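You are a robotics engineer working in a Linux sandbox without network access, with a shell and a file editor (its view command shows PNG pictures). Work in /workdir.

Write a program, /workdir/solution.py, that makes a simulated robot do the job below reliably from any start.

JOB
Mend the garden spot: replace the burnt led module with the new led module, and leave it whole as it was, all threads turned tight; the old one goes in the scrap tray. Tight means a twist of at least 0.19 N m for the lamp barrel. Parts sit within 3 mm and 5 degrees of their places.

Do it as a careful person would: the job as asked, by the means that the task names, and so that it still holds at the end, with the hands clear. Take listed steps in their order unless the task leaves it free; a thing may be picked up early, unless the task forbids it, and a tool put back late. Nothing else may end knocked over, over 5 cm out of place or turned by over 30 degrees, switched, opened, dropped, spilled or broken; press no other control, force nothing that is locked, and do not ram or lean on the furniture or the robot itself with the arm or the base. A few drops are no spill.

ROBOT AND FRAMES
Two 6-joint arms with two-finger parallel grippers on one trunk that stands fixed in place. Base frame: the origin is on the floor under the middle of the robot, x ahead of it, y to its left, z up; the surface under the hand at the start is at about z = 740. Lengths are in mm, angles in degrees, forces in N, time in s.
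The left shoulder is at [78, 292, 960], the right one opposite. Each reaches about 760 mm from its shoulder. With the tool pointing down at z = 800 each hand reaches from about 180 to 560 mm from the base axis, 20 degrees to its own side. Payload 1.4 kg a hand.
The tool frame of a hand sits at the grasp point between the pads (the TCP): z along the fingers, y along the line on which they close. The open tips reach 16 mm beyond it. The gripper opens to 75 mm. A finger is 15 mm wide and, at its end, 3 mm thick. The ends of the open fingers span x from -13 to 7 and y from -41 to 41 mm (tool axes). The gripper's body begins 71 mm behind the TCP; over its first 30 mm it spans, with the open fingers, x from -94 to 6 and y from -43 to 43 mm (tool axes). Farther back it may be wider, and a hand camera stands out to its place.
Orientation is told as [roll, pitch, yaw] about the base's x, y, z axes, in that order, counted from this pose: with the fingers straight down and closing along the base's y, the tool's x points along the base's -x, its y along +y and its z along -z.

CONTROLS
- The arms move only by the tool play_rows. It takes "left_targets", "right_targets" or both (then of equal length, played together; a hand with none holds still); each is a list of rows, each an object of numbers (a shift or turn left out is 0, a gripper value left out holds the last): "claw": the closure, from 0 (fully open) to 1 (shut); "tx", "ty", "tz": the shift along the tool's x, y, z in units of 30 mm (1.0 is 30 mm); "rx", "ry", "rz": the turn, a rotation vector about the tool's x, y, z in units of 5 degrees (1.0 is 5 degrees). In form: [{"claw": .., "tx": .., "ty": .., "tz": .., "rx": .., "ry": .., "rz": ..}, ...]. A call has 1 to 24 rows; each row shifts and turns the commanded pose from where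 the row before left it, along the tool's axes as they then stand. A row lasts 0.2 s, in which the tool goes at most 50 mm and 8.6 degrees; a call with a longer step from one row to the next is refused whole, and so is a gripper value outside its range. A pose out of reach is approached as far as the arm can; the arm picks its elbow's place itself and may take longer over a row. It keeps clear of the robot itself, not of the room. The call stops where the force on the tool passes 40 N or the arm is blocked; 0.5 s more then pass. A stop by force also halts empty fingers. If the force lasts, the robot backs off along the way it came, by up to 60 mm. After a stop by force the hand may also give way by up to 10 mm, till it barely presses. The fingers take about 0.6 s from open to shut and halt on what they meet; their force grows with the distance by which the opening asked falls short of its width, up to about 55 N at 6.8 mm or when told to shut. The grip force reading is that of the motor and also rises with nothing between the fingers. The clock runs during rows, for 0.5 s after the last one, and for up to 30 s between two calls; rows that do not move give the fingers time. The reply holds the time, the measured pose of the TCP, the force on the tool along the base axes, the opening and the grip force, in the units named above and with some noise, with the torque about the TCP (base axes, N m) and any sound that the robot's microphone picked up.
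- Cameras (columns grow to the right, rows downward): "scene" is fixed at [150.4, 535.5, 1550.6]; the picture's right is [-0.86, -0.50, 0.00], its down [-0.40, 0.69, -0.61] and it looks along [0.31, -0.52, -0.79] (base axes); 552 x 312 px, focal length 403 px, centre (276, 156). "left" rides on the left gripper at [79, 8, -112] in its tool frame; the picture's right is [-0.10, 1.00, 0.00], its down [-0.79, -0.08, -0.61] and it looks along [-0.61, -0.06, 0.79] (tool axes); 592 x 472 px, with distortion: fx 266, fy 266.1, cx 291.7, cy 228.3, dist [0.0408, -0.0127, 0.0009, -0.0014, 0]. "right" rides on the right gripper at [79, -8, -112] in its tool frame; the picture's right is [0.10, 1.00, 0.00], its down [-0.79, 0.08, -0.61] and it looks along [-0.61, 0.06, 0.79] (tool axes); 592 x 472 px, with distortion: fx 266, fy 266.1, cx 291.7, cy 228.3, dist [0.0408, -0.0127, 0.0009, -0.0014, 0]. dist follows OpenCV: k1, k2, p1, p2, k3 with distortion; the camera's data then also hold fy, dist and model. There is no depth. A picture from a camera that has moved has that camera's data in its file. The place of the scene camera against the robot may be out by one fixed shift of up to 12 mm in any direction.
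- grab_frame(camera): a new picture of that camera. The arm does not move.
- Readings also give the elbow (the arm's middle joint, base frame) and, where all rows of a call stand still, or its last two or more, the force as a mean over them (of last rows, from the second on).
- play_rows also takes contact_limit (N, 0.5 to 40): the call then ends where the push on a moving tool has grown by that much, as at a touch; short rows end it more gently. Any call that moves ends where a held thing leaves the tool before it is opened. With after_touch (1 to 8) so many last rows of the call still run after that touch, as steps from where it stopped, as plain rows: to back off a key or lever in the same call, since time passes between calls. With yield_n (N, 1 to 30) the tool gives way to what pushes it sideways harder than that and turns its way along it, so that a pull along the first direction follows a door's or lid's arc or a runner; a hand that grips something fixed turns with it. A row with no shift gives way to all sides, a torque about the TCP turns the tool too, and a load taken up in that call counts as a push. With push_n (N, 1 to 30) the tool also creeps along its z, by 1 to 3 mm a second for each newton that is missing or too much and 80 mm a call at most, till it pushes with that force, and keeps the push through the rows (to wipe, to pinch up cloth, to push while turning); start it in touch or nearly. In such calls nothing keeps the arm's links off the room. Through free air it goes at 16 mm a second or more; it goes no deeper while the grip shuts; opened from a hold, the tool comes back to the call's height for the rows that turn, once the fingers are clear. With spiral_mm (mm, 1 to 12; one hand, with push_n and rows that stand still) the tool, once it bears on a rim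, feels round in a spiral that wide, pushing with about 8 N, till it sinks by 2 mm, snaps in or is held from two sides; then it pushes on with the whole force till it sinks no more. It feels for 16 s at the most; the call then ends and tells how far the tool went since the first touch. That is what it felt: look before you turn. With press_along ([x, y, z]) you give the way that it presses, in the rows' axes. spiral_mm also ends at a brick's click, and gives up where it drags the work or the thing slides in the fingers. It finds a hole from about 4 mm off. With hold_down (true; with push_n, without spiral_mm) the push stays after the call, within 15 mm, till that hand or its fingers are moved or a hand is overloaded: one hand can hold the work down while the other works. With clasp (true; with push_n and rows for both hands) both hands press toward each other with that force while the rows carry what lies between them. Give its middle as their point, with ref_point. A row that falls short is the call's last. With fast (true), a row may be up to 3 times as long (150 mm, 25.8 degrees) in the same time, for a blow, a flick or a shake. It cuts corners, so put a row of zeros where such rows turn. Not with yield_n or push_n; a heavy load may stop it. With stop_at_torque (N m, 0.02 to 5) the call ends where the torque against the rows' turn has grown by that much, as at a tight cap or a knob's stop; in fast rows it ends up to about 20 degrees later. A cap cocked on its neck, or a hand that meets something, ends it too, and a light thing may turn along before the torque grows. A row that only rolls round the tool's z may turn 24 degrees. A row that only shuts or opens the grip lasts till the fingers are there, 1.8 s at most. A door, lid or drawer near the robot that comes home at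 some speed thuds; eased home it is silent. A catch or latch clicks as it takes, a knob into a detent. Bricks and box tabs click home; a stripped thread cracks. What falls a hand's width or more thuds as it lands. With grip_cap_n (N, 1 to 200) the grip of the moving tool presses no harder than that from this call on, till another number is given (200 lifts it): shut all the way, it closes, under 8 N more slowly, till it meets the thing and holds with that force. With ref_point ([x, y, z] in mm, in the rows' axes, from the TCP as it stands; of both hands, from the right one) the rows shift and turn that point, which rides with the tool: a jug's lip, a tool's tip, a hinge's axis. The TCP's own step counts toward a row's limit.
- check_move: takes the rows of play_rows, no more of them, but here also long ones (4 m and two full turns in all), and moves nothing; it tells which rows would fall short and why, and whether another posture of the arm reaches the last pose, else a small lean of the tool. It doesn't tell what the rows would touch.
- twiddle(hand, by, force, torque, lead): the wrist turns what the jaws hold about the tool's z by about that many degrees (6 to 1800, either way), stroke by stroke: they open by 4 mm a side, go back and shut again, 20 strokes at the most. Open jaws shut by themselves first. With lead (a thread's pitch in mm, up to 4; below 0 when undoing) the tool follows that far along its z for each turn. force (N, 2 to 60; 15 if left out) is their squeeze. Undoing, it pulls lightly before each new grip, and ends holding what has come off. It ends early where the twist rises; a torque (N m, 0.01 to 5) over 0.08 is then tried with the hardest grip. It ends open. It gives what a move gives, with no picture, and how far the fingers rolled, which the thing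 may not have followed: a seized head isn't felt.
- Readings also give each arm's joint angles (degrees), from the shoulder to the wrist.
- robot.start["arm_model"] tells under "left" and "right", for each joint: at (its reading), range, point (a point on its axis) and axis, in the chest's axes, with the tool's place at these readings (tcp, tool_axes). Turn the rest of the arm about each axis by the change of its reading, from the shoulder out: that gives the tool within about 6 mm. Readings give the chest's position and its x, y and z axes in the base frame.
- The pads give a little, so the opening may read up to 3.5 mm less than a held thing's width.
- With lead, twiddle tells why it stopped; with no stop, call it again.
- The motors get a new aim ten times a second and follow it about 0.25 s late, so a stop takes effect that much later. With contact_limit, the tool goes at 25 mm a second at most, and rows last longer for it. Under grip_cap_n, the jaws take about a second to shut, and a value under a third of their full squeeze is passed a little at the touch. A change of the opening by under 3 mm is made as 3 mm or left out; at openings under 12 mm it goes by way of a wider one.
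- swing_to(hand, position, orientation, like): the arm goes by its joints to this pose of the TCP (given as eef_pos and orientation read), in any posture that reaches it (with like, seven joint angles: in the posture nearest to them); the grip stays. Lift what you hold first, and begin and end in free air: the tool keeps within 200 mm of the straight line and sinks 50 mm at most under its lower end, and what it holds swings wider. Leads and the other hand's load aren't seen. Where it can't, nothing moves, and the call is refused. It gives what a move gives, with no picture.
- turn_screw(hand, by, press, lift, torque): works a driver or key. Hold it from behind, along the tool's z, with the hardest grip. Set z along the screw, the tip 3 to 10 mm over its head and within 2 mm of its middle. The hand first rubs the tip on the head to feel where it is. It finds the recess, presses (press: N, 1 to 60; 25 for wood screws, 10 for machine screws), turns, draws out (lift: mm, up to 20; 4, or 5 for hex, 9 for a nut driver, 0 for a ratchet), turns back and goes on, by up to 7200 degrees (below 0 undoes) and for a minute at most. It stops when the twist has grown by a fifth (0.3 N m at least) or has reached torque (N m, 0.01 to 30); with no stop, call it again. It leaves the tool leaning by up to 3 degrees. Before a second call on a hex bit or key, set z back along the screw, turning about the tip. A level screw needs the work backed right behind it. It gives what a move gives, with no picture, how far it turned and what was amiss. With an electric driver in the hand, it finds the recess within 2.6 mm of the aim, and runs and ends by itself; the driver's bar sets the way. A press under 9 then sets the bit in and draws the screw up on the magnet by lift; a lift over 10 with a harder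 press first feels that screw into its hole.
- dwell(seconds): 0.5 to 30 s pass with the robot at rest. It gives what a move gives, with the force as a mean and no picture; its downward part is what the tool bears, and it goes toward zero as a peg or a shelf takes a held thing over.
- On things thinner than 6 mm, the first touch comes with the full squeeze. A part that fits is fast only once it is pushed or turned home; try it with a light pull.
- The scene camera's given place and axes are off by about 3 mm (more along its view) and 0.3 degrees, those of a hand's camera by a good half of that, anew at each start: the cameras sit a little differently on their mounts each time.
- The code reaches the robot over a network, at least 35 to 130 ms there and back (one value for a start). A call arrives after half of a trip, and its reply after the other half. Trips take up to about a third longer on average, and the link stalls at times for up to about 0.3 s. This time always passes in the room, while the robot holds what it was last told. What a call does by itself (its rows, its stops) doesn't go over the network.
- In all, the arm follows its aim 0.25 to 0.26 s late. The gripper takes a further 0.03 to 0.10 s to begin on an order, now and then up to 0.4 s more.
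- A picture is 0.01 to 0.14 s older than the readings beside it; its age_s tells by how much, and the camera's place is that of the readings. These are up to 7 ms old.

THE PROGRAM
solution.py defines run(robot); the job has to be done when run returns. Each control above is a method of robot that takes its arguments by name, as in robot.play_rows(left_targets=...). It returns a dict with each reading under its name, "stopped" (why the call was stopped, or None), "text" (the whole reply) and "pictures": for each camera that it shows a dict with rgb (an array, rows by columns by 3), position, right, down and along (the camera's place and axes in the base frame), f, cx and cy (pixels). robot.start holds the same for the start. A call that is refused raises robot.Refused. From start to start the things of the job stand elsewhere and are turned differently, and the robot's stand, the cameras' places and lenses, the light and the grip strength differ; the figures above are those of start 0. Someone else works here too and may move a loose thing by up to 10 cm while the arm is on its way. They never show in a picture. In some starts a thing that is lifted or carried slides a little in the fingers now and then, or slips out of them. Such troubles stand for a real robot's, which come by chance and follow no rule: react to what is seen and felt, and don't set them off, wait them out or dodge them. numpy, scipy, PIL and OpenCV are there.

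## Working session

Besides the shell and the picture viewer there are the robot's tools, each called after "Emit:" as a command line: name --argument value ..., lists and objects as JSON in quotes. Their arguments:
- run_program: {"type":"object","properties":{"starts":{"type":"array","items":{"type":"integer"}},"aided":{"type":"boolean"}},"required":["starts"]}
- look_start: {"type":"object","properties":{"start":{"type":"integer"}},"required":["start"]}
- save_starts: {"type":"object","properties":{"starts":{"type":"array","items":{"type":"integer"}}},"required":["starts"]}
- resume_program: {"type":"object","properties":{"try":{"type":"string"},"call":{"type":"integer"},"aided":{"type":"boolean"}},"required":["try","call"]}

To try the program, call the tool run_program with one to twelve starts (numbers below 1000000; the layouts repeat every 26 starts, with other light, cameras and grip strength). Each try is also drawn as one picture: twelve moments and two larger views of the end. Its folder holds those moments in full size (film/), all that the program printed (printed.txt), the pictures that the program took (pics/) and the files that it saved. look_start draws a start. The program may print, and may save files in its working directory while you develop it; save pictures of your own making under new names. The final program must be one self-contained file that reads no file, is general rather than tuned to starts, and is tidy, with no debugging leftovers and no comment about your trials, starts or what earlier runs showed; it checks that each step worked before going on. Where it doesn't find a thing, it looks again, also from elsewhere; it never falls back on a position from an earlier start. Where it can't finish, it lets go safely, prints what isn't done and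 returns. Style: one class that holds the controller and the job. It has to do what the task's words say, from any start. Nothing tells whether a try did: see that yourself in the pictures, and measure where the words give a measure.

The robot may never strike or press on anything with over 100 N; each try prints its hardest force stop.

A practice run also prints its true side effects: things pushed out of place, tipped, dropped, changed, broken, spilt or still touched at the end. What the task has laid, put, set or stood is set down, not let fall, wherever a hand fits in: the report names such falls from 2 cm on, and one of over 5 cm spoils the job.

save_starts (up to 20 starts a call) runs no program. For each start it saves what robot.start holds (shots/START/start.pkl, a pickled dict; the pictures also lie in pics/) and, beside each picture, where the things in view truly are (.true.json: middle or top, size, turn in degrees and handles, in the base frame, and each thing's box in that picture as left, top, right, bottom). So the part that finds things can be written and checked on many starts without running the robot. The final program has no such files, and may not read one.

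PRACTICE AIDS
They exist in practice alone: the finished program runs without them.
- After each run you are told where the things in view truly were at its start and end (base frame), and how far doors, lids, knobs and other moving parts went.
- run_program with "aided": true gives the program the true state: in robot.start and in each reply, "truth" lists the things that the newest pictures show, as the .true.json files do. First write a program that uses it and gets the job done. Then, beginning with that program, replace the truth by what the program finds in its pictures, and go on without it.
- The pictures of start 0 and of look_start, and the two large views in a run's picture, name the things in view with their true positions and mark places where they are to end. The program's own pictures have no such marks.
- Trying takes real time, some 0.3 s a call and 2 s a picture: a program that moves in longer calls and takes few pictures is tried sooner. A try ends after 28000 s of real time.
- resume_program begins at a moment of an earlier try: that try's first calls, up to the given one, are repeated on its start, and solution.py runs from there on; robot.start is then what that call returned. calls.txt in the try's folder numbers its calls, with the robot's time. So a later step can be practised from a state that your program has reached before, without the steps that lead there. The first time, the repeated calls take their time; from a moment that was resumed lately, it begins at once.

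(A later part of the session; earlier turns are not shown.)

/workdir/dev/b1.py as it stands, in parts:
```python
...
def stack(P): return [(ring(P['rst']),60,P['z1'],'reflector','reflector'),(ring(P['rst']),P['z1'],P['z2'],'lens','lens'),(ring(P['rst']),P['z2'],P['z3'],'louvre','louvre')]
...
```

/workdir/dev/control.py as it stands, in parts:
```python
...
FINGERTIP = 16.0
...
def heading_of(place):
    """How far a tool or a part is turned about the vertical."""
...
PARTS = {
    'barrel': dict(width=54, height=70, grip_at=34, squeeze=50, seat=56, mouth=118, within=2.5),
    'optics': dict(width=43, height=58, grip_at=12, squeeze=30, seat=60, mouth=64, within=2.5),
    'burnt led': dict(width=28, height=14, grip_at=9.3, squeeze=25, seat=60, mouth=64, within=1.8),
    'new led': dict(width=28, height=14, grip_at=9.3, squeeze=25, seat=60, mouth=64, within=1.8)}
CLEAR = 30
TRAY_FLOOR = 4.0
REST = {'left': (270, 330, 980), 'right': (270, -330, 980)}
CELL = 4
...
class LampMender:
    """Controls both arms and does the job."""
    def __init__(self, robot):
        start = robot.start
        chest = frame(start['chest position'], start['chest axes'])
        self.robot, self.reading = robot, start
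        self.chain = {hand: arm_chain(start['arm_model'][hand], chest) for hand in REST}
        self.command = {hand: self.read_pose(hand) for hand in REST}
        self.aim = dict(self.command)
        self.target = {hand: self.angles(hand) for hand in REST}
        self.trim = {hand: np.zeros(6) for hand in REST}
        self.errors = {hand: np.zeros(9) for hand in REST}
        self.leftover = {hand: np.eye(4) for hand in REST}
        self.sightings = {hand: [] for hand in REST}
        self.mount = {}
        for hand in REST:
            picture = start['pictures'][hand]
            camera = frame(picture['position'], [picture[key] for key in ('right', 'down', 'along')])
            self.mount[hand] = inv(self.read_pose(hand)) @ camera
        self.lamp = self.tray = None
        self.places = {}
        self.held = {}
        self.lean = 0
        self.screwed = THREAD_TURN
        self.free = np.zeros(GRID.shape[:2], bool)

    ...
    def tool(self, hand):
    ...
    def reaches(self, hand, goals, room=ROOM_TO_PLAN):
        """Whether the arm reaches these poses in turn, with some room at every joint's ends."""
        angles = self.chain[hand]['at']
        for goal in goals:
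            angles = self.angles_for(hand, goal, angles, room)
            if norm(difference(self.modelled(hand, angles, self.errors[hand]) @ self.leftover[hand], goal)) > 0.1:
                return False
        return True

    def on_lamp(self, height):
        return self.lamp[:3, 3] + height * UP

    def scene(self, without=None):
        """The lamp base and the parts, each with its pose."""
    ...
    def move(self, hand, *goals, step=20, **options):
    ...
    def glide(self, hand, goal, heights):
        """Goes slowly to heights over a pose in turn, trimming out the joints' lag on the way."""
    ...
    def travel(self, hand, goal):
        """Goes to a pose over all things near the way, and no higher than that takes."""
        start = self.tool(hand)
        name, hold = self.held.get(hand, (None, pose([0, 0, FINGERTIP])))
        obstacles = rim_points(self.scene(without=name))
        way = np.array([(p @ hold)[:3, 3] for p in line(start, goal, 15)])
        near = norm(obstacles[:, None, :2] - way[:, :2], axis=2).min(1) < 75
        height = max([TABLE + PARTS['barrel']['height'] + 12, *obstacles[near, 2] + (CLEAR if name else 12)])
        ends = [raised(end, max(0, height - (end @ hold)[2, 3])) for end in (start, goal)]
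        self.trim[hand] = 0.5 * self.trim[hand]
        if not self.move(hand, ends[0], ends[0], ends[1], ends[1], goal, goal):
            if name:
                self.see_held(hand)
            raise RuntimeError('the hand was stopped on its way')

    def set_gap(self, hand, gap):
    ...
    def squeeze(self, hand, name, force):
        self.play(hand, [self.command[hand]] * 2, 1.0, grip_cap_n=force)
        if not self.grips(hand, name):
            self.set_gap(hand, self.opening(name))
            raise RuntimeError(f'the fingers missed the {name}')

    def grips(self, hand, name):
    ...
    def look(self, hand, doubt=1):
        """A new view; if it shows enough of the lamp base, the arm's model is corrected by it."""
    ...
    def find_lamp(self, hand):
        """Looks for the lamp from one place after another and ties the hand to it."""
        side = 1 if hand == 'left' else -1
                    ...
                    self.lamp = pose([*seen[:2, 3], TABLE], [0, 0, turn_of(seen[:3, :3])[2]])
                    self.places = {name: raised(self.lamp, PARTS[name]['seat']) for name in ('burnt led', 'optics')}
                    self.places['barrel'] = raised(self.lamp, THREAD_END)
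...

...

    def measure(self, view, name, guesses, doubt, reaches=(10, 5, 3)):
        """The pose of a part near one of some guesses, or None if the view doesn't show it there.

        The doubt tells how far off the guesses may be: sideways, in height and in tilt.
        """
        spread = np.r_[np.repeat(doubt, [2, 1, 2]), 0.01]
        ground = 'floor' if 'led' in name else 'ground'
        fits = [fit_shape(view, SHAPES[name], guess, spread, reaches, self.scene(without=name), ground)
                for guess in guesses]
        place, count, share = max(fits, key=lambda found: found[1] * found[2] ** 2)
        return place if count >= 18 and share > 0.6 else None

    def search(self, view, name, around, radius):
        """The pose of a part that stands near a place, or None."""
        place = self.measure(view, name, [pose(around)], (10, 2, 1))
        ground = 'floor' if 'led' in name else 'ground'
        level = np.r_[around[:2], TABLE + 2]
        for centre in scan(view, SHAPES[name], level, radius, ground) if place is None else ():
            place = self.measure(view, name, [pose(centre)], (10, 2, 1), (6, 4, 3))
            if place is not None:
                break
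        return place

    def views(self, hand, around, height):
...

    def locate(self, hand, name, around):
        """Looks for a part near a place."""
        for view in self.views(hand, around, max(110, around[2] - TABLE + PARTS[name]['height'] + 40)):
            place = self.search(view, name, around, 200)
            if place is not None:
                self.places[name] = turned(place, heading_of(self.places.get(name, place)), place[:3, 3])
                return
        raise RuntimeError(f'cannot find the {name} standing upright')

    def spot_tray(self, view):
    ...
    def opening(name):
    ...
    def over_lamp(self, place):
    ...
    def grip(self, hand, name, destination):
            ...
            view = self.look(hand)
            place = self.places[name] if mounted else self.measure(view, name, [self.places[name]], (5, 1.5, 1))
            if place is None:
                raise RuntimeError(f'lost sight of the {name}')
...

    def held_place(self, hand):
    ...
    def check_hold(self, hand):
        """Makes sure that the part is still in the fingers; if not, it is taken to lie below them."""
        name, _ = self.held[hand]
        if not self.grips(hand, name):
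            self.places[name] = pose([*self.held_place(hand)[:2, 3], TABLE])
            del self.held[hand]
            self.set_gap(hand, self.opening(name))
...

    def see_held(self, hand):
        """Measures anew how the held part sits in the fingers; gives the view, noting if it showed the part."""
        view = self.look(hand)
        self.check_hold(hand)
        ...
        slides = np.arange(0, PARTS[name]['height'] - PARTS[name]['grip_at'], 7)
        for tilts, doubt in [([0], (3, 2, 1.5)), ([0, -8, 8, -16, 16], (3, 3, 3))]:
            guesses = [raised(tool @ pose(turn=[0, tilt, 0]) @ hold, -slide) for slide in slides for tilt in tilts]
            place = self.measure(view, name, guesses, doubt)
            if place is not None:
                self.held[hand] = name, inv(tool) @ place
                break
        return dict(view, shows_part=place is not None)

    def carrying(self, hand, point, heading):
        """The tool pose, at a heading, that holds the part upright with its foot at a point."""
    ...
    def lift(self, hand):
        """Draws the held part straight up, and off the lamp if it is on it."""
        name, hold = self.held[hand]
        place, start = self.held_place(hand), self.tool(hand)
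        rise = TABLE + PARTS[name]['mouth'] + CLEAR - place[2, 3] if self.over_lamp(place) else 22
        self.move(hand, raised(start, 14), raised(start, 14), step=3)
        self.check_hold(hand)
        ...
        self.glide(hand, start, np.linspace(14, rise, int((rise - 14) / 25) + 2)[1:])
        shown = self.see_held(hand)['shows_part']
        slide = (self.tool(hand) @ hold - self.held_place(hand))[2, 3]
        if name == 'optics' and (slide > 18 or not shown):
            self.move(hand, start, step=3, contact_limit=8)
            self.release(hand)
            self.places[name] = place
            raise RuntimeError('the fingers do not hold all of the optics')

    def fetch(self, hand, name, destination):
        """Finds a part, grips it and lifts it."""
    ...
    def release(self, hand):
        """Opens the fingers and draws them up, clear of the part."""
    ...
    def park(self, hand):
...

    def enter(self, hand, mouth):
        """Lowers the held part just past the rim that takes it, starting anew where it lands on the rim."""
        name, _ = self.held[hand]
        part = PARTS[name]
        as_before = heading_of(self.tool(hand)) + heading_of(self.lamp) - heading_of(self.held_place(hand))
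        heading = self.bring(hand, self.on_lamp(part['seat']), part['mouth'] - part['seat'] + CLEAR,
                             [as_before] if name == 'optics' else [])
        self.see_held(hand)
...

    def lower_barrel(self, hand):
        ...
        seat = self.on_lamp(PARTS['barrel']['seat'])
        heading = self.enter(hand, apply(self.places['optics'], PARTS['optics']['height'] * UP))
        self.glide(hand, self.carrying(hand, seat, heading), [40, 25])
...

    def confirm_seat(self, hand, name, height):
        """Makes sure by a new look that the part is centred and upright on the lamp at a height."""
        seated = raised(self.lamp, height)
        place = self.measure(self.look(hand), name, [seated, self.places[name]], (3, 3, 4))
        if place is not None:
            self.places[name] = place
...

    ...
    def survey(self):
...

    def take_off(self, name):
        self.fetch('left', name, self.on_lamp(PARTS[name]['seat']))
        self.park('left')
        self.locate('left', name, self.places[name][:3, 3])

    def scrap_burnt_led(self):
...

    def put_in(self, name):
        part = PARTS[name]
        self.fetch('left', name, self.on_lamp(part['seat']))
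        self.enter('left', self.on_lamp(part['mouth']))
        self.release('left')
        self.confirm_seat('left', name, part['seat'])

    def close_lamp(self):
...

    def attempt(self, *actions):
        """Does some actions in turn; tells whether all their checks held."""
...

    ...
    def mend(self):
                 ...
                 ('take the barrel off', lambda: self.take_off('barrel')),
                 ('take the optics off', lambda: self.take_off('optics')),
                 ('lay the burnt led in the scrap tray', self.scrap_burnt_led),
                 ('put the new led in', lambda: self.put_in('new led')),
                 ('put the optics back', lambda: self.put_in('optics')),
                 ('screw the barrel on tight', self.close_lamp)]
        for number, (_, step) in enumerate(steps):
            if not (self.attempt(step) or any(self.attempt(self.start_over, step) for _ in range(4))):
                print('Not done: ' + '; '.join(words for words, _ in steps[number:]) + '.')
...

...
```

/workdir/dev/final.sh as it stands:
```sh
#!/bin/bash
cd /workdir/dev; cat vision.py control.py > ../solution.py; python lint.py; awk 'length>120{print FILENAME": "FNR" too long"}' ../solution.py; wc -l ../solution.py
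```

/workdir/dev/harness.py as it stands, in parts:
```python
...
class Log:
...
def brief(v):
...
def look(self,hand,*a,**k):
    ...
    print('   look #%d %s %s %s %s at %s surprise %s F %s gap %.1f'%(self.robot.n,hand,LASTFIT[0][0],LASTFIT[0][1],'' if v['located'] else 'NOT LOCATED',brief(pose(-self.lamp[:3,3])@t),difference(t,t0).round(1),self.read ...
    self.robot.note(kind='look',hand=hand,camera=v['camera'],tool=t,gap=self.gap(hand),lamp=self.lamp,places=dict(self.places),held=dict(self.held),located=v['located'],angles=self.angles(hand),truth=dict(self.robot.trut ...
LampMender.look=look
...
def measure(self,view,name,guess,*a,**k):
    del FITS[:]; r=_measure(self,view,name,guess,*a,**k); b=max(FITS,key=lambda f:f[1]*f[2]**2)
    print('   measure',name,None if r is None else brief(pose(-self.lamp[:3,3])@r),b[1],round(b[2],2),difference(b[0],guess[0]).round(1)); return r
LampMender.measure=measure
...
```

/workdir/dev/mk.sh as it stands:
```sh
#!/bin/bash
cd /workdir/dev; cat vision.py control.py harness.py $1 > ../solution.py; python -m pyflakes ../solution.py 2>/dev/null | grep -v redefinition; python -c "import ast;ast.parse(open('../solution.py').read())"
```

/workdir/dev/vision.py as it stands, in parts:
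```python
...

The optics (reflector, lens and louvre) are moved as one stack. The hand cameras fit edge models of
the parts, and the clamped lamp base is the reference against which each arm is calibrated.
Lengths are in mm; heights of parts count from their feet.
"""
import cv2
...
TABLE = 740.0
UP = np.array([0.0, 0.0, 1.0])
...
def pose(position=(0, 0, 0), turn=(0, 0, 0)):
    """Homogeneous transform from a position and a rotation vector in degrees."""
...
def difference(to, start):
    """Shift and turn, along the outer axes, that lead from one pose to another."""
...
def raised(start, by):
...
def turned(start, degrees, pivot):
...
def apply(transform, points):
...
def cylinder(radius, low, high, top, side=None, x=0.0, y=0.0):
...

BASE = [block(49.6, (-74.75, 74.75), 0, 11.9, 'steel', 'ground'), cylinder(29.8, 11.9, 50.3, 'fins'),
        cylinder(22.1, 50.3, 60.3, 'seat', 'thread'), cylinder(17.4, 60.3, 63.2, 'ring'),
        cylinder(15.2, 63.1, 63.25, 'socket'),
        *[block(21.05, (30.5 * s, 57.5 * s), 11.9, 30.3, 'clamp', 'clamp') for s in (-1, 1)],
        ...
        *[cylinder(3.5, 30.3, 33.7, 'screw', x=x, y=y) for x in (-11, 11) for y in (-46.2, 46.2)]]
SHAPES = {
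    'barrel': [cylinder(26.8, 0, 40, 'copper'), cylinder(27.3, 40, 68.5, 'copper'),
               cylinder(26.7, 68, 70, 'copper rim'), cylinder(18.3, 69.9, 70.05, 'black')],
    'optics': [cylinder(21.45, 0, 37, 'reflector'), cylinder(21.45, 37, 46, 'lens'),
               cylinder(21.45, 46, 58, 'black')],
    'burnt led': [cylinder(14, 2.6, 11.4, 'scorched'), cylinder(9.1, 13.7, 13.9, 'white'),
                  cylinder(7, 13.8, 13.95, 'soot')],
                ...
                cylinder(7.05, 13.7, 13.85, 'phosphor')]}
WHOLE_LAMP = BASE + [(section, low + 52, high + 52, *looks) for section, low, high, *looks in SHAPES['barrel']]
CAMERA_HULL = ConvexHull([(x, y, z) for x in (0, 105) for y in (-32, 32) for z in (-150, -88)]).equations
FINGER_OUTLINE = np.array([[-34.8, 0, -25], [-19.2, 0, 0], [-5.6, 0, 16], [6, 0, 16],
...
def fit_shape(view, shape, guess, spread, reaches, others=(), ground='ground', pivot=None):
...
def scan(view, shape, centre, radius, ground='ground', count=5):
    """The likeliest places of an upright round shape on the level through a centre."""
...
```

Emit:
run_program --starts '[202,2004,19,101,107,300,301,302,303,304,305,306]' --aided true

```text
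start 202: the program ran to its end; ended at 594 s after 302 calls; force stops 0; side effects: spot cone is still touched; spot lens is still touched; spot louvre is still touched; picture: runs/038_start202/film.png
truly, at the start (base frame, mm): led module middle [329.0, 256.0, 751.0], turned -84.0 degrees; daylight lens middle [360.0, -7.0, 842.0], turned -90.0 degrees; honeycomb louvre middle [360.0, -7.0, 852.0], turned -90.0 degrees; lamp barrel middle [360.0, -7.0, 827.0], turned -90.0 degrees; scrap tray top [317.0, -239.0, 744.0], turned -103.0 degrees; scrap tray middle [317.0, -239.0, 754.0], turned -103.0 degrees; spares tray middle [329.0, 256.0, 747.0], turned -84.0 degrees; leaflet middle [604.0, -54.0, 873.0], turned -89.0 degrees
truly, at the end (base frame, mm): led module middle [329.0, 256.0, 751.0], turned -84.0 degrees; beam reflector middle [250.0, -59.0, 780.0], turned -104.0 degrees; daylight lens middle [250.0, -58.0, 808.0], turned -115.0 degrees; honeycomb louvre middle [250.0, -59.0, 818.0], turned -109.0 degrees; lamp barrel middle [261.0, 60.0, 775.0], turned -151.0 degrees; burnt led module middle [360.0, -7.0, 807.0], turned -90.0 degrees; scrap tray top [317.0, -239.0, 744.0], turned -103.0 degrees; scrap tray middle [317.0, -239.0, 754.0], turned -103.0 degrees; spares tray middle [329.0, 256.0, 747.0], turned -84.0 degrees; leaflet middle [604.0, -54.0, 873.0], turned -89.0 degrees
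cycle 3 out ok True slide 5 gap 41.2 refl[  2.  -4. 114.] t3 lens[  0.  -3. 137.] t3 louv[  0.  -3. 148.] t3 
cycle 15 lift ok True slide 4 gap 41.2 refl[-106.  -50.   35.] t2 lens[-107.  -50.   59.] t2 louv[-107.  -49.   69.] t2 
cycle 23 back ok True slide 2 gap 41.2 refl[-110.  -52.   40.] t2 lens[-110.  -51.   68.] t1 louv[-110.  -52.   78.] t1 
cycles 24

start 2004: the program ran to its end; ended at 760 s after 370 calls; force stops 0; side effects: spot cone is still touched; spot lens is still touched; picture: runs/038_start2004/film.png
truly, at the start (base frame, mm): led module middle [497.0, 335.0, 751.0], turned -51.0 degrees; daylight lens middle [460.0, 43.0, 842.0], turned -90.0 degrees; honeycomb louvre middle [460.0, 43.0, 852.0], turned -90.0 degrees; lamp barrel middle [460.0, 43.0, 827.0], turned -90.0 degrees; scrap tray top [473.0, -274.0, 744.0], turned -116.0 degrees; spares tray middle [497.0, 335.0, 747.0], turned -51.0 degrees; scrap tray middle [473.0, -274.0, 754.0], turned -116.0 degrees
truly, at the end (base frame, mm): led module middle [497.0, 335.0, 751.0], turned -51.0 degrees; beam reflector middle [432.0, 190.0, 760.0], turned -63.0 degrees; daylight lens middle [431.0, 189.0, 784.0], turned -70.0 degrees; honeycomb louvre middle [432.0, 190.0, 794.0], turned -69.0 degrees; lamp barrel middle [351.0, 81.0, 775.0], turned -54.0 degrees; burnt led module middle [460.0, 43.0, 807.0], turned -90.0 degrees; scrap tray top [473.0, -274.0, 744.0], turned -116.0 degrees; spares tray middle [497.0, 335.0, 747.0], turned -51.0 degrees; scrap tray middle [473.0, -274.0, 754.0], turned -116.0 degrees; leaflet middle [713.0, -11.0, 873.0], turned -90.0 degrees
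cycle 18 down ok True slide -6 gap 40.8 refl[-35. 141.  19.] t1 lens[-35. 141.  42.] t1 louv[-34. 141.  53.] t1 
cycle 31 out ok True slide 6 gap 40.8 refl[  4.  11. 113.] t2 lens[  3.  11. 136.] t2 louv[  3.  11. 146.] t2 
cycles 36

start 19: the program ran to its end; ended at 695 s after 349 calls; force stops 0; side effects: none; picture: runs/038_start19/film.png
truly, at the start (base frame, mm): led module middle [426.0, 290.0, 751.0], turned -96.0 degrees; honeycomb louvre middle [460.0, 93.0, 852.0], turned -90.0 degrees; lamp barrel middle [460.0, 93.0, 827.0], turned -90.0 degrees; scrap tray top [443.0, -121.0, 744.0], turned -94.0 degrees; spares tray middle [426.0, 290.0, 747.0], turned -96.0 degrees; scrap tray middle [443.0, -121.0, 754.0], turned -94.0 degrees
truly, at the end (base frame, mm): led module middle [426.0, 290.0, 751.0], turned -96.0 degrees; beam reflector middle [342.0, 37.0, 759.0], turned -113.0 degrees; daylight lens middle [311.0, 99.0, 750.0], turned -24.0 degrees; honeycomb louvre middle [247.0, 39.0, 746.0], turned 40.0 degrees; lamp barrel middle [361.0, 155.0, 775.0], turned -14.0 degrees; burnt led module middle [460.0, 93.0, 807.0], turned -90.0 degrees; scrap tray top [443.0, -121.0, 744.0], turned -94.0 degrees; spares tray middle [426.0, 290.0, 747.0], turned -96.0 degrees; scrap tray middle [443.0, -121.0, 754.0], turned -94.0 degrees; leaflet middle [706.0, 118.0, 873.0], turned -90.0 degrees
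cycle 8 out ok True slide 5 gap 41.2 refl[  6. -10. 114.] t3 lens[  7. -11. 138.] t3 louv[  8. -12. 148.] t3 
cycle 11 back ok True slide 4 gap 41.2 refl[-118.  -46.   52.] t0 lens[-119.  -46.   75.] t0 louv[-119.  -46.   86.] t0 
cycle 14 lift ok True slide 4 gap 41.2 refl[-117.  -48.   33.] t0 lens[-117.  -48.   56.] t0 louv[-118.  -48.   66.] t0 
cycle 30 out ok False slide 146 gap 0.0 refl[-118.  -56.   19.] t0 lens[-149.    6.   10.] t0 louv[-213.  -54.    6.] t0 
cycles 31

start 101: the program ran to its end; ended at 280 s after 159 calls; force stops 0; side effects: spot louvre is still touched; picture: runs/038_start101/film.png
truly, at the start (base frame, mm): led module middle [421.0, 216.0, 751.0], turned -77.0 degrees; honeycomb louvre middle [460.0, -7.0, 852.0], turned -90.0 degrees; lamp barrel middle [460.0, -7.0, 827.0], turned -90.0 degrees; scrap tray top [520.0, -318.0, 744.0], turned -121.0 degrees; spares tray middle [421.0, 216.0, 747.0], turned -77.0 degrees; scrap tray middle [520.0, -318.0, 754.0], turned -121.0 degrees
truly, at the end (base frame, mm): led module middle [421.0, 216.0, 751.0], turned -77.0 degrees; beam reflector middle [355.0, -68.0, 759.0], turned -91.0 degrees; daylight lens middle [355.0, -68.0, 782.0], turned -117.0 degrees; honeycomb louvre middle [461.0, -10.0, 850.0], turned -96.0 degrees; lamp barrel middle [358.0, 49.0, 775.0], turned -53.0 degrees; burnt led module middle [460.0, -7.0, 807.0], turned -90.0 degrees; scrap tray top [520.0, -318.0, 744.0], turned -121.0 degrees; leaflet middle [696.0, 12.0, 873.0], turned -89.0 degrees; spares tray middle [421.0, 216.0, 747.0], turned -77.0 degrees; scrap tray middle [520.0, -318.0, 754.0], turned -121.0 degrees
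cycle 0 out ok True slide 43 gap 41.0 refl[-105.  -61.   19.] t0 lens[-105.  -61.   42.] t0 louv[  1.  -3. 110.] t5 
cycles 1

start 107: the program ran to its end; ended at 554 s after 281 calls; force stops 0; side effects: spot lens is still touched; spot louvre is still touched; picture: runs/038_start107/film.png
truly, at the start (base frame, mm): led module middle [443.0, 356.0, 751.0], turned -121.0 degrees; honeycomb louvre middle [410.0, 93.0, 852.0], turned -90.0 degrees; lamp barrel middle [410.0, 93.0, 827.0], turned -90.0 degrees; scrap tray top [380.0, -136.0, 744.0], turned -79.0 degrees; scrap tray middle [380.0, -136.0, 754.0], turned -79.0 degrees; spares tray middle [443.0, 356.0, 747.0], turned -121.0 degrees; leaflet middle [655.0, 68.0, 873.0], turned -93.0 degrees
truly, at the end (base frame, mm): led module middle [443.0, 356.0, 751.0], turned -121.0 degrees; beam reflector middle [396.0, 237.0, 759.0], turned -79.0 degrees; daylight lens middle [413.0, 77.0, 873.0], turned -65.0 degrees; honeycomb louvre middle [414.0, 78.0, 883.0], turned -61.0 degrees; lamp barrel middle [310.0, 152.0, 775.0], turned -48.0 degrees; burnt led module middle [410.0, 93.0, 807.0], turned -90.0 degrees; scrap tray top [380.0, -136.0, 744.0], turned -79.0 degrees; leaflet middle [655.0, 68.0, 873.0], turned -93.0 degrees; scrap tray middle [380.0, -136.0, 754.0], turned -79.0 degrees; spares tray middle [443.0, 356.0, 747.0], turned -121.0 degrees
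cycle 4 back ok True slide 4 gap 41.3 refl[-21. 141.  51.] t2 lens[-19. 141.  75.] t2 louv[-19. 141.  85.] t2 
cycle 20 out ok True slide 9 gap 41.3 refl[-14. 144.  19.] t0 lens[  3. -16. 133.] t6 louv[  4. -15. 143.] t6 
cycles 21

start 300: the program ran to its end; ended at 740 s after 370 calls; force stops 0; side effects: spot cone is still touched; spot lens is still touched; picture: runs/038_start300/film.png
truly, at the start (base frame, mm): led module middle [469.0, 263.0, 751.0], turned -67.0 degrees; daylight lens middle [360.0, -7.0, 842.0], turned -90.0 degrees; honeycomb louvre middle [360.0, -7.0, 852.0], turned -90.0 degrees; lamp barrel middle [360.0, -7.0, 827.0], turned -90.0 degrees; scrap tray top [310.0, -295.0, 744.0], turned -100.0 degrees; scrap tray middle [310.0, -295.0, 754.0], turned -100.0 degrees; spares tray middle [469.0, 263.0, 747.0], turned -67.0 degrees; leaflet middle [593.0, -108.0, 873.0], turned -90.0 degrees
truly, at the end (base frame, mm): led module middle [469.0, 263.0, 751.0], turned -67.0 degrees; beam reflector middle [364.0, 126.0, 759.0], turned -73.0 degrees; daylight lens middle [364.0, 126.0, 783.0], turned -72.0 degrees; honeycomb louvre middle [364.0, 126.0, 793.0], turned -72.0 degrees; lamp barrel middle [259.0, 58.0, 775.0], turned -153.0 degrees; burnt led module middle [360.0, -7.0, 807.0], turned -90.0 degrees; scrap tray top [310.0, -295.0, 744.0], turned -100.0 degrees; spares tray middle [469.0, 263.0, 747.0], turned -67.0 degrees; scrap tray middle [310.0, -295.0, 754.0], turned -100.0 degrees; leaflet middle [593.0, -108.0, 873.0], turned -90.0 degrees
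cycles 36

start 301: the program ran to its end; ended at 479 s after 251 calls; force stops 0; side effects: spot cone is still touched; spot lens is still touched; spot louvre is still touched; picture: runs/038_start301/film.png
truly, at the start (base frame, mm): led module middle [314.0, 244.0, 751.0], turned -113.0 degrees; honeycomb louvre middle [360.0, -7.0, 852.0], turned -90.0 degrees; lamp barrel middle [360.0, -7.0, 827.0], turned -90.0 degrees; scrap tray top [481.0, -298.0, 744.0], turned -66.0 degrees; spares tray middle [314.0, 244.0, 747.0], turned -113.0 degrees; leaflet middle [606.0, 57.0, 873.0], turned -90.0 degrees; scrap tray middle [481.0, -298.0, 754.0], turned -66.0 degrees
truly, at the end (base frame, mm): led module middle [314.0, 244.0, 751.0], turned -113.0 degrees; beam reflector middle [255.0, -66.0, 759.0], turned -104.0 degrees; daylight lens middle [256.0, -67.0, 788.0], turned -115.0 degrees; honeycomb louvre middle [256.0, -67.0, 799.0], turned -110.0 degrees; lamp barrel middle [258.0, 50.0, 775.0], turned -106.0 degrees; burnt led module middle [360.0, -7.0, 807.0], turned -90.0 degrees; scrap tray top [481.0, -298.0, 744.0], turned -66.0 degrees; spares tray middle [314.0, 244.0, 747.0], turned -113.0 degrees; scrap tray middle [481.0, -298.0, 754.0], turned -66.0 degrees; leaflet middle [606.0, 57.0, 873.0], turned -90.0 degrees
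cycle 0 back ok True slide 4 gap 41.2 refl[-111.  -54.   52.] t2 lens[-111.  -53.   76.] t2 louv[-111.  -53.   86.] t2 
cycle 2 lift ok True slide 13 gap 41.4 refl[-109.  -53.   27.] t0 lens[-109.  -53.   50.] t0 louv[-108.  -53.   61.] t0 
cycle 3 lift ok True slide 17 gap 41.4 refl[-109.  -52.   19.] t0 lens[-108.  -53.   45.] t6 louv[-108.  -54.   55.] t6 
cycle 5 out ok True slide 5 gap 41.2 refl[  3.  -9. 112.] t1 lens[  3.  -9. 136.] t1 louv[  3.  -9. 146.] t1 
cycle 15 lift ok True slide 14 gap 41.4 refl[-105.  -59.   19.] t0 lens[-104.  -60.   48.] t5 louv[-104.  -60.   59.] t5 
cycles 16

start 302: the program ran to its end; ended at 720 s after 372 calls; force stops 0; side effects: spot cone is still touched; picture: runs/038_start302/film.png
truly, at the start (base frame, mm): led module middle [426.0, 296.0, 751.0], turned -113.0 degrees; honeycomb louvre middle [410.0, 93.0, 852.0], turned -90.0 degrees; lamp barrel middle [410.0, 93.0, 827.0], turned -90.0 degrees; scrap tray top [540.0, -205.0, 744.0], turned -124.0 degrees; spares tray middle [426.0, 296.0, 747.0], turned -113.0 degrees; leaflet middle [652.0, 113.0, 873.0], turned -90.0 degrees; scrap tray middle [540.0, -205.0, 754.0], turned -124.0 degrees
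truly, at the end (base frame, mm): led module middle [426.0, 296.0, 751.0], turned -113.0 degrees; beam reflector middle [326.0, 1.0, 761.0], turned -80.0 degrees; daylight lens middle [327.0, 0.0, 784.0], turned -81.0 degrees; honeycomb louvre middle [327.0, 0.0, 795.0], turned -81.0 degrees; lamp barrel middle [305.0, 137.0, 775.0], turned -104.0 degrees; burnt led module middle [410.0, 93.0, 807.0], turned -90.0 degrees; scrap tray top [540.0, -205.0, 744.0], turned -124.0 degrees; scrap tray middle [540.0, -205.0, 754.0], turned -124.0 degrees; spares tray middle [426.0, 296.0, 747.0], turned -113.0 degrees; leaflet middle [652.0, 113.0, 873.0], turned -90.0 degrees
cycles 36

start 303: the program ran to its end; ended at 464 s after 258 calls; force stops 0; side effects: spot lens is still touched; spot louvre is still touched; picture: runs/038_start303/film.png
truly, at the start (base frame, mm): led module middle [488.0, 329.0, 751.0], turned -110.0 degrees; honeycomb louvre middle [510.0, 43.0, 852.0], turned -90.0 degrees; lamp barrel middle [510.0, 43.0, 827.0], turned -90.0 degrees; scrap tray top [519.0, -259.0, 744.0], turned -58.0 degrees; spares tray middle [488.0, 329.0, 747.0], turned -110.0 degrees; scrap tray middle [519.0, -259.0, 754.0], turned -58.0 degrees
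truly, at the end (base frame, mm): led module middle [488.0, 329.0, 751.0], turned -110.0 degrees; beam reflector middle [457.0, 186.0, 759.0], turned -65.0 degrees; daylight lens middle [458.0, 186.0, 801.0], turned -71.0 degrees; honeycomb louvre middle [458.0, 186.0, 812.0], turned -71.0 degrees; lamp barrel middle [407.0, 89.0, 775.0], turned -43.0 degrees; burnt led module middle [510.0, 43.0, 807.0], turned -90.0 degrees; scrap tray top [519.0, -259.0, 744.0], turned -58.0 degrees; spares tray middle [488.0, 329.0, 747.0], turned -110.0 degrees; leaflet middle [756.0, -19.0, 873.0], turned -89.0 degrees; scrap tray middle [519.0, -259.0, 754.0], turned -58.0 degrees
cycle 0 lift ok True slide 14 gap 42.2 refl[-31. 139.  26.] t0 lens[-31. 139.  49.] t0 louv[-31. 139.  60.] t0 
cycle 13 lift ok True slide 0 gap 39.2 refl[-53. 143.  19.] t0 lens[-52. 143.  61.] t0 louv[-52. 143.  72.] t0 
cycles 14

start 304: the program ran to its end; ended at 518 s after 288 calls; force stops 0; side effects: spot lens is still touched; spot louvre is still touched; picture: runs/038_start304/film.png
truly, at the start (base frame, mm): led module middle [376.0, 218.0, 751.0], turned -84.0 degrees; daylight lens middle [410.0, -57.0, 842.0], turned -90.0 degrees; honeycomb louvre middle [410.0, -57.0, 852.0], turned -90.0 degrees; lamp barrel middle [410.0, -57.0, 827.0], turned -90.0 degrees; scrap tray top [356.0, -374.0, 744.0], turned -96.0 degrees; spares tray middle [376.0, 218.0, 747.0], turned -84.0 degrees; scrap tray middle [356.0, -374.0, 754.0], turned -96.0 degrees; leaflet middle [651.0, 19.0, 873.0], turned -87.0 degrees
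truly, at the end (base frame, mm): led module middle [376.0, 218.0, 751.0], turned -84.0 degrees; beam reflector middle [379.0, 95.0, 759.0], turned -77.0 degrees; daylight lens middle [377.0, 96.0, 804.0], turned -76.0 degrees; honeycomb louvre middle [377.0, 96.0, 815.0], turned -76.0 degrees; lamp barrel middle [308.0, 1.0, 775.0], turned -46.0 degrees; burnt led module middle [410.0, -57.0, 807.0], turned -90.0 degrees; scrap tray top [356.0, -374.0, 744.0], turned -96.0 degrees; spares tray middle [376.0, 218.0, 747.0], turned -84.0 degrees; leaflet middle [651.0, 19.0, 873.0], turned -87.0 degrees; scrap tray middle [356.0, -374.0, 754.0], turned -96.0 degrees
cycle 17 lift ok True slide 1 gap 38.0 refl[-31. 152.  19.] t0 lens[-33. 153.  64.] t1 louv[-33. 153.  75.] t1 
cycles 18

start 305: the program ran to its end; ended at 564 s after 281 calls; force stops 0; side effects: spot lens is still touched; spot louvre is still touched; picture: runs/038_start305/film.png
truly, at the start (base frame, mm): led module middle [426.0, 290.0, 751.0], turned -96.0 degrees; honeycomb louvre middle [460.0, 93.0, 852.0], turned -90.0 degrees; lamp barrel middle [460.0, 93.0, 827.0], turned -90.0 degrees; scrap tray top [443.0, -121.0, 744.0], turned -94.0 degrees; scrap tray middle [443.0, -121.0, 754.0], turned -94.0 degrees; spares tray middle [426.0, 290.0, 747.0], turned -96.0 degrees; leaflet middle [706.0, 118.0, 873.0], turned -90.0 degrees
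truly, at the end (base frame, mm): led module middle [426.0, 290.0, 751.0], turned -96.0 degrees; beam reflector middle [345.0, 36.0, 759.0], turned -116.0 degrees; daylight lens middle [458.0, 83.0, 858.0], turned -118.0 degrees; honeycomb louvre middle [458.0, 83.0, 868.0], turned -115.0 degrees; lamp barrel middle [363.0, 156.0, 775.0], turned 33.0 degrees; burnt led module middle [460.0, 93.0, 807.0], turned -90.0 degrees; scrap tray top [443.0, -121.0, 744.0], turned -94.0 degrees; scrap tray middle [443.0, -121.0, 754.0], turned -94.0 degrees; spares tray middle [426.0, 290.0, 747.0], turned -96.0 degrees; leaflet middle [706.0, 118.0, 873.0], turned -90.0 degrees
cycle 2 lift ok True slide 19 gap 41.6 refl[-116.  -46.   21.] t0 lens[-116.  -46.   45.] t1 louv[-116.  -46.   55.] t1 
cycle 9 out ok True slide 4 gap 41.3 refl[  1.  -8. 114.] t2 lens[  0.  -7. 138.] t2 louv[  0.  -6. 148.] t2 
cycle 20 out ok True slide 26 gap 41.3 refl[-115.  -57.   19.] t0 lens[ -2. -10. 118.] t3 louv[ -2. -10. 128.] t3 
cycles 21

start 306: the program ran to its end; ended at 773 s after 369 calls; force stops 0; side effects: spot cone is still touched; spot lens is still touched; picture: runs/038_start306/film.png
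truly, at the start (base frame, mm): led module middle [329.0, 256.0, 751.0], turned -84.0 degrees; daylight lens middle [360.0, -7.0, 842.0], turned -90.0 degrees; honeycomb louvre middle [360.0, -7.0, 852.0], turned -90.0 degrees; lamp barrel middle [360.0, -7.0, 827.0], turned -90.0 degrees; scrap tray top [317.0, -239.0, 744.0], turned -103.0 degrees; scrap tray middle [317.0, -239.0, 754.0], turned -103.0 degrees; spares tray middle [329.0, 256.0, 747.0], turned -84.0 degrees; leaflet middle [604.0, -54.0, 873.0], turned -89.0 degrees
truly, at the end (base frame, mm): led module middle [329.0, 256.0, 751.0], turned -84.0 degrees; beam reflector middle [362.0, 130.0, 759.0], turned -73.0 degrees; daylight lens middle [361.0, 131.0, 783.0], turned -73.0 degrees; honeycomb louvre middle [361.0, 131.0, 793.0], turned -73.0 degrees; lamp barrel middle [258.0, 62.0, 775.0], turned 180.0 degrees; burnt led module middle [360.0, -7.0, 807.0], turned -90.0 degrees; scrap tray top [317.0, -239.0, 744.0], turned -103.0 degrees; spares tray middle [329.0, 256.0, 747.0], turned -84.0 degrees; scrap tray middle [317.0, -239.0, 754.0], turned -103.0 degrees; leaflet middle [604.0, -54.0, 873.0], turned -89.0 degrees
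cycles 36
```

```bash
cd /workdir/dev; cp control.py control_v5.py; cp vision.py vision_v5.py; python - <<'E'
def edit(path,pairs):
    s=open(path).read()
    for a,b in pairs:
        assert s.count(a)==1,(a,s.count(a))
        s=s.replace(a,b)
    open(path,'w').write(s)
edit('vision.py',[
("""The optics (reflector, lens and louvre) are moved as one stack. The hand cameras fit edge models of
the parts, and the clamped lamp base is the reference against which each arm is calibrated.
Lengths are in mm; heights of parts count from their feet.
""","""The optics (reflector, lens and louvre) are moved as one stack, or in pieces if it comes apart. The hand
cameras fit edge models of the parts, and the clamped lamp base is the reference against which each arm
is calibrated. Lengths are in mm; heights of parts count from their feet.
"""),
("""

BASE = [""","""

def lifted(shape, by):
    return [(section, low + by, high + by, *looks) for section, low, high, *looks in shape]


def splits(name):
    \"\"\"The ways in which a stack can come apart, each as its lower and its upper part.\"\"\"
    return [(name[:k], name[k + 1:]) for k, letter in enumerate(name) if letter == '+']


BASE = ["""),
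("""SHAPES = {
""","""REFLECTOR = [cylinder(21.45, 0, 37, 'reflector')]
LENS = [cylinder(21.45, 5.5, 14.5, 'lens'), cylinder(17, 0, 20, 'lens')]
LOUVRE = [cylinder(21.45, 0, 12, 'black')]
OPTICS = 'reflector+lens+louvre'
SHAPES = {
"""),
("""    'optics': [cylinder(21.45, 0, 37, 'reflector'), cylinder(21.45, 37, 46, 'lens'),
               cylinder(21.45, 46, 58, 'black')],
""","""    'reflector': REFLECTOR, 'lens': LENS, 'louvre': LOUVRE,
    'reflector+lens': REFLECTOR + lifted(LENS, 31.5), 'lens+louvre': LENS + lifted(LOUVRE, 14.5),
    OPTICS: REFLECTOR + lifted(LENS, 31.5) + lifted(LOUVRE, 46),
"""),
("""WHOLE_LAMP = BASE + [(section, low + 52, high + 52, *looks) for section, low, high, *looks in SHAPES['barrel']]
""","""WHOLE_LAMP = BASE + lifted(SHAPES['barrel'], 52)
"""),
])
edit('control.py',[
("""    'optics': dict(width=43, height=58, grip_at=12, squeeze=30, seat=60, mouth=64, within=2.5),
""","""    OPTICS: dict(width=43, height=58, grip_at=12, squeeze=30, seat=60, mouth=64, within=2.5),
    'reflector+lens': dict(width=43, height=52, grip_at=12, squeeze=30, seat=60, mouth=64, within=2.5),
    'reflector': dict(width=43, height=37, grip_at=12, squeeze=30, seat=60, mouth=64, within=2.5),
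    'lens+louvre': dict(width=43, height=27, grip_at=8, squeeze=30, seat=91.5, mouth=97, within=1.8),
    'lens': dict(width=43, height=20, grip_at=8, squeeze=30, seat=91.5, mouth=97, within=1.8),
    'louvre': dict(width=43, height=12, grip_at=4, squeeze=30, seat=106, mouth=111.5, within=1.8),
"""),
("""TRAY_FLOOR = 4.0
""","""TRAY_FLOOR, LAMP_PLATE = 4.0, 12.0
"""),
("""        self.held = {}
""","""        self.held = {}
        self.lost = {}
        self.seated = []
"""),
("""for name in ('burnt led', 'optics')}""","""for name in ('burnt led', OPTICS)}"""),
("""    def measure(self, view, name, guesses, doubt, reaches=(10, 5, 3)):
        \"\"\"The pose of a part near one of some guesses, or None if the view doesn't show it there.

        The doubt tells how far off the guesses may be: sideways, in height and in tilt.
        \"\"\"
        spread = np.r_[np.repeat(doubt, [2, 1, 2]), 0.01]
        ground = 'floor' if 'led' in name else 'ground'
        fits = [fit_shape(view, SHAPES[name], guess, spread, reaches, self.scene(without=name), ground)
                for guess in guesses]
        place, count, share = max(fits, key=lambda found: found[1] * found[2] ** 2)
        return place if count >= 18 and share > 0.6 else None

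    def search(self, view, name, around, radius):
        \"\"\"The pose of a part that stands near a place, or None.\"\"\"
        place = self.measure(view, name, [pose(around)], (10, 2, 1))
        ground = 'floor' if 'led' in name else 'ground'
        level = np.r_[around[:2], TABLE + 2]
        for centre in scan(view, SHAPES[name], level, radius, ground) if place is None else ():
            place = self.measure(view, name, [pose(centre)], (10, 2, 1), (6, 4, 3))
            if place is not None:
                break
        return place
""","""    def measure(self, view, name, guesses, doubt, reaches=(10, 5, 3), pieces=()):
        \"\"\"What the view shows near some guesses, a part or one of its pieces, and its pose; else None twice.

        The doubt tells how far off the guesses may be: sideways, in height and in tilt.
        \"\"\"
        spread = np.r_[np.repeat(doubt, [2, 1, 2]), 0.01]
        ground = 'floor' if 'led' in name else 'ground'
        fits = [(kind, *fit_shape(view, SHAPES[kind], guess @ pose((PARTS[kind]['seat'] - PARTS[name]['seat']) * UP),
                                  spread, reaches, self.scene(without=name), ground))
                for kind in (name, *pieces) for guess in guesses]
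        kind, place, count, share = max(fits, key=lambda found: found[2] * found[3] ** 2)
        return (kind, place) if count >= 18 and share > 0.6 else (None, None)

    def search(self, view, name, around):
        \"\"\"Yields what the view shows of a part, or of its lower pieces, at one likely place after another.\"\"\"
        pieces = [lower for lower, _ in splits(name)]
        yield self.measure(view, name, [pose(around)], (10, 2, 1), pieces=pieces)
        if name in self.lost:
            yield self.measure(view, name, [raised(self.lamp, PARTS[name]['seat'])], (4, 4, 6), pieces=pieces)
        for level in (TRAY_FLOOR / 2, LAMP_PLATE) if name in self.lost else (TRAY_FLOOR / 2,):
            for kind in (name, *pieces):
                for centre in scan(view, SHAPES[kind], np.r_[around[:2], TABLE + level], 200,
                                   'floor' if 'led' in name else 'ground'):
                    yield self.measure(view, name, [pose(centre)], (10, 2, 1), (6, 4, 3), pieces)
"""),
("""    def locate(self, hand, name, around):
        \"\"\"Looks for a part near a place.\"\"\"
        for view in self.views(hand, around, max(110, around[2] - TABLE + PARTS[name]['height'] + 40)):
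            place = self.search(view, name, around, 200)
            if place is not None:
                self.places[name] = turned(place, heading_of(self.places.get(name, place)), place[:3, 3])
                return
        raise RuntimeError(f'cannot find the {name} standing upright')
""","""    def lose(self, hand, name, around):
        \"\"\"Notes that a hand has to look for a part near a place.\"\"\"
        self.places.pop(name, None)
        self.lost[name] = hand, np.r_[around[:2], TABLE]

    def locate(self, hand, name, around):
        \"\"\"Looks for a part near a place.\"\"\"
        views = self.views(hand, around, max(110, around[2] - TABLE + PARTS[name]['height'] + 40))
        kind, place = next((found for view in views for found in self.search(view, name, around) if found[0]),
                           (None, None))
        if kind is None:
            self.lose(hand, name, around)
            raise RuntimeError(f'cannot find the {name} standing upright')
        self.lost.pop(name, None)
        self.places[kind] = turned(place, heading_of(self.places.pop(name, place)), place[:3, 3])
        if kind != name:
            self.lose(hand, dict(splits(name))[kind], place[:3, 3])
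            raise RuntimeError(f'the {kind} stands alone')
"""),
("""            self.set_gap(hand, self.opening(name))
            raise RuntimeError(f'the fingers missed the {name}')""","""            self.set_gap(hand, self.opening(name))
            self.lose(hand, name, self.tool(hand)[:3, 3])
            raise RuntimeError(f'the fingers missed the {name}')"""),
("""            place = self.places[name] if mounted else self.measure(view, name, [self.places[name]], (5, 1.5, 1))
""","""            place = self.places[name] if mounted else self.measure(view, name, [self.places[name]], (5, 1.5, 1))[1]
"""),
("""        \"\"\"Makes sure that the part is still in the fingers; if not, it is taken to lie below them.\"\"\"
        name, _ = self.held[hand]
        if not self.grips(hand, name):
            self.places[name] = pose([*self.held_place(hand)[:2, 3], TABLE])
""","""        \"\"\"Makes sure that the part is still in the fingers.\"\"\"
        name, _ = self.held[hand]
        if not self.grips(hand, name):
            self.lose(hand, name, self.held_place(hand)[:3, 3])
"""),
("""        \"\"\"Measures anew how the held part sits in the fingers; gives the view, noting if it showed the part.\"\"\"
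""","""        \"\"\"Measures anew how the held part sits in the fingers and checks that it is whole; gives the view.\"\"\"
"""),
("""        for tilts, doubt in [([0], (3, 2, 1.5)),""","""        fallen = {upper: lower for lower, upper in splits(name)}
        for tilts, doubt in [([0], (3, 2, 1.5)),"""),
("""            place = self.measure(view, name, guesses, doubt)
            if place is not None:
                self.held[hand] = name, inv(tool) @ place
                break
        return dict(view, shows_part=place is not None)
""","""            kind, place = self.measure(view, name, guesses, doubt, pieces=fallen)
            if kind:
                self.held[hand] = kind, inv(tool) @ place
                break
        if kind in fallen:
            self.lose(hand, fallen[kind], place[:3, 3])
            raise RuntimeError(f'the {fallen[kind]} slipped out of the fingers')
        return view
"""),
("""        \"\"\"Draws the held part straight up, and off the lamp if it is on it.\"\"\"
        name, hold = self.held[hand]
        place, start = self.held_place(hand), self.tool(hand)
        rise = TABLE + PARTS[name]['mouth'] + CLEAR - place[2, 3] if self.over_lamp(place) else 22
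""","""        \"\"\"Draws the held part straight up until it is higher than its place on the lamp.\"\"\"
        name, _ = self.held[hand]
        place, start = self.held_place(hand), self.tool(hand)
        rise = TABLE + PARTS[name]['mouth'] + CLEAR - place[2, 3]
"""),
("""        shown = self.see_held(hand)['shows_part']
        slide = (self.tool(hand) @ hold - self.held_place(hand))[2, 3]
        if name == 'optics' and (slide > 18 or not shown):
            self.move(hand, start, step=3, contact_limit=8)
            self.release(hand)
            self.places[name] = place
            raise RuntimeError('the fingers do not hold all of the optics')
""","""        self.see_held(hand)
"""),
("""            return False
        self.glide(hand, self.carrying(hand, point, heading), [20, 10])
""","""            return False
        fingertips = apply(inv(self.held[hand][1]), FINGERTIP * UP)[2]
        point = point + max(0, 6 - fingertips) * UP
        self.glide(hand, self.carrying(hand, point, heading), [20, 10])
"""),
("""    def enter(self, hand, mouth):
        \"\"\"Lowers the held part just past the rim that takes it, starting anew where it lands on the rim.\"\"\"
        name, _ = self.held[hand]
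        part = PARTS[name]
""","""    def enter(self, hand):
        \"\"\"Lowers the held part just past the rim that takes it, starting anew where it lands on the rim.\"\"\"
        name, _ = self.held[hand]
        part = PARTS[name]
        mouth = self.on_lamp(part['mouth'])
        if part['seat'] != PARTS['new led']['seat']:
            below = self.seated[-1]
            mouth = apply(self.places[below], (part['mouth'] - PARTS[below]['seat']) * UP)
"""),
("""[as_before] if name == 'optics' else [])""","""[as_before] if name == OPTICS else [])"""),
("""self.enter(hand, apply(self.places['optics'], PARTS['optics']['height'] * UP))""","""self.enter(hand)"""),
("""        place = self.measure(self.look(hand), name, [seated, self.places[name]], (3, 3, 4))
""","""        _, place = self.measure(self.look(hand), name, [seated, self.places[name]], (3, 3, 4))
"""),
("""    def take_off(self, name):
        self.fetch('left', name, self.on_lamp(PARTS[name]['seat']))
        self.park('left')
        self.locate('left', name, self.places[name][:3, 3])
""","""    def optics(self):
        \"\"\"The stacks that the optics are in, from the lowest up.\"\"\"
        return sorted((name for name in self.places if name in OPTICS), key=OPTICS.index)

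    def take_off(self, *names):
        for name in names:
            if self.over_lamp(self.places[name]):
                self.fetch('left', name, self.on_lamp(PARTS[name]['seat']))
                self.park('left')
                self.locate('left', name, self.places[name][:3, 3])
"""),
("""    def put_in(self, name):
        part = PARTS[name]
        self.fetch('left', name, self.on_lamp(part['seat']))
        self.enter('left', self.on_lamp(part['mouth']))
        self.release('left')
        self.confirm_seat('left', name, part['seat'])
""","""    def put_in(self, *names):
        for name in names:
            if name not in self.seated:
                self.fetch('left', name, self.on_lamp(PARTS[name]['seat']))
                self.enter('left')
                self.release('left')
                self.confirm_seat('left', name, PARTS[name]['seat'])
                self.seated.append(name)
"""),
("""    def attempt(self, *actions):""","""    def find_lost(self):
        for name, (hand, around) in list(self.lost.items()):
            self.locate(hand, name, around)

    def attempt(self, *actions):"""),
("""lambda: self.take_off('optics')""","""lambda: self.take_off(*self.optics())"""),
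("""lambda: self.put_in('optics')""","""lambda: self.put_in(*self.optics())"""),
("""any(self.attempt(self.start_over, step) for _ in range(4))""","""any(self.attempt(self.start_over, self.find_lost, step) for _ in range(6))"""),
])
s=open('harness.py').read()
s=s.replace("print('   measure',name,None if r is None else brief(pose(-self.lamp[:3,3])@r),b[1],round(b[2],2),difference(b[0],guess[0]).round(1)); return r",
"n=len(guess); print('   measure',name,'->',r[0],None if r[0] is None else brief(pose(-self.lamp[:3,3])@r[1]),b[1],round(b[2],2),difference(b[0],guess[0]).round(1),[(f[1],round(f[2],2)) for f in (max(FITS[i:i+n],key=lambda f:f[1]*f[2]**2) for i in range(0,len(FITS),n))] if len(FITS)>n else ''); return r")
s=s.replace("places=dict(self.places),held","places=dict(self.places),lost=dict(self.lost),held")
open('harness.py','w').write(s)
E
./final.sh
cat > x12.py <<'E'
# take the optics apart on purpose and put them back piece by piece
def run(robot):
    import traceback
    out=sys.stdout; sys.stdout=open('trace.txt','w')
    robot=Log(robot); m=LampMender(robot); h='left'
    k=int(abs(robot.start['left_eef_pos'][0]*10))%3
    parts=[['reflector','lens','louvre'],['reflector','lens+louvre'],['reflector+lens','louvre']][k]
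    def step(f):
        return m.attempt(f) or any(m.attempt(m.start_over,m.find_lost,f) for _ in range(2))
    try:
        m.survey(); m.take_off('barrel'); del m.places[OPTICS]
        for p in parts: m.places[p]=raised(m.lamp,PARTS[p]['seat'])
        ok=step(lambda:m.take_off(*m.optics()[::-1])); print('off',ok,file=out)
        m.seated=['burnt led']
        if ok: ok=step(lambda:m.put_in(*m.optics()))
        print('on',ok,file=out)
        m.attempt(m.withdraw)
    except Exception as e: traceback.print_exc(file=out)
    sys.stdout.close(); sys.stdout=out
    T=open('trace.txt').read().split('\n')
    c=lambda a,b='': sum(a in l and l.endswith(b) for l in T)
    print(parts,robot.n,'lineup-',c('line_up','False'),'sink-',c('sink','False'),'none',c('-> None None'),[l for l in T if l.startswith(('Trouble','Not done','The lamp'))])
E
./mk.sh x12.py
```

```text
1244 ../solution.py
```

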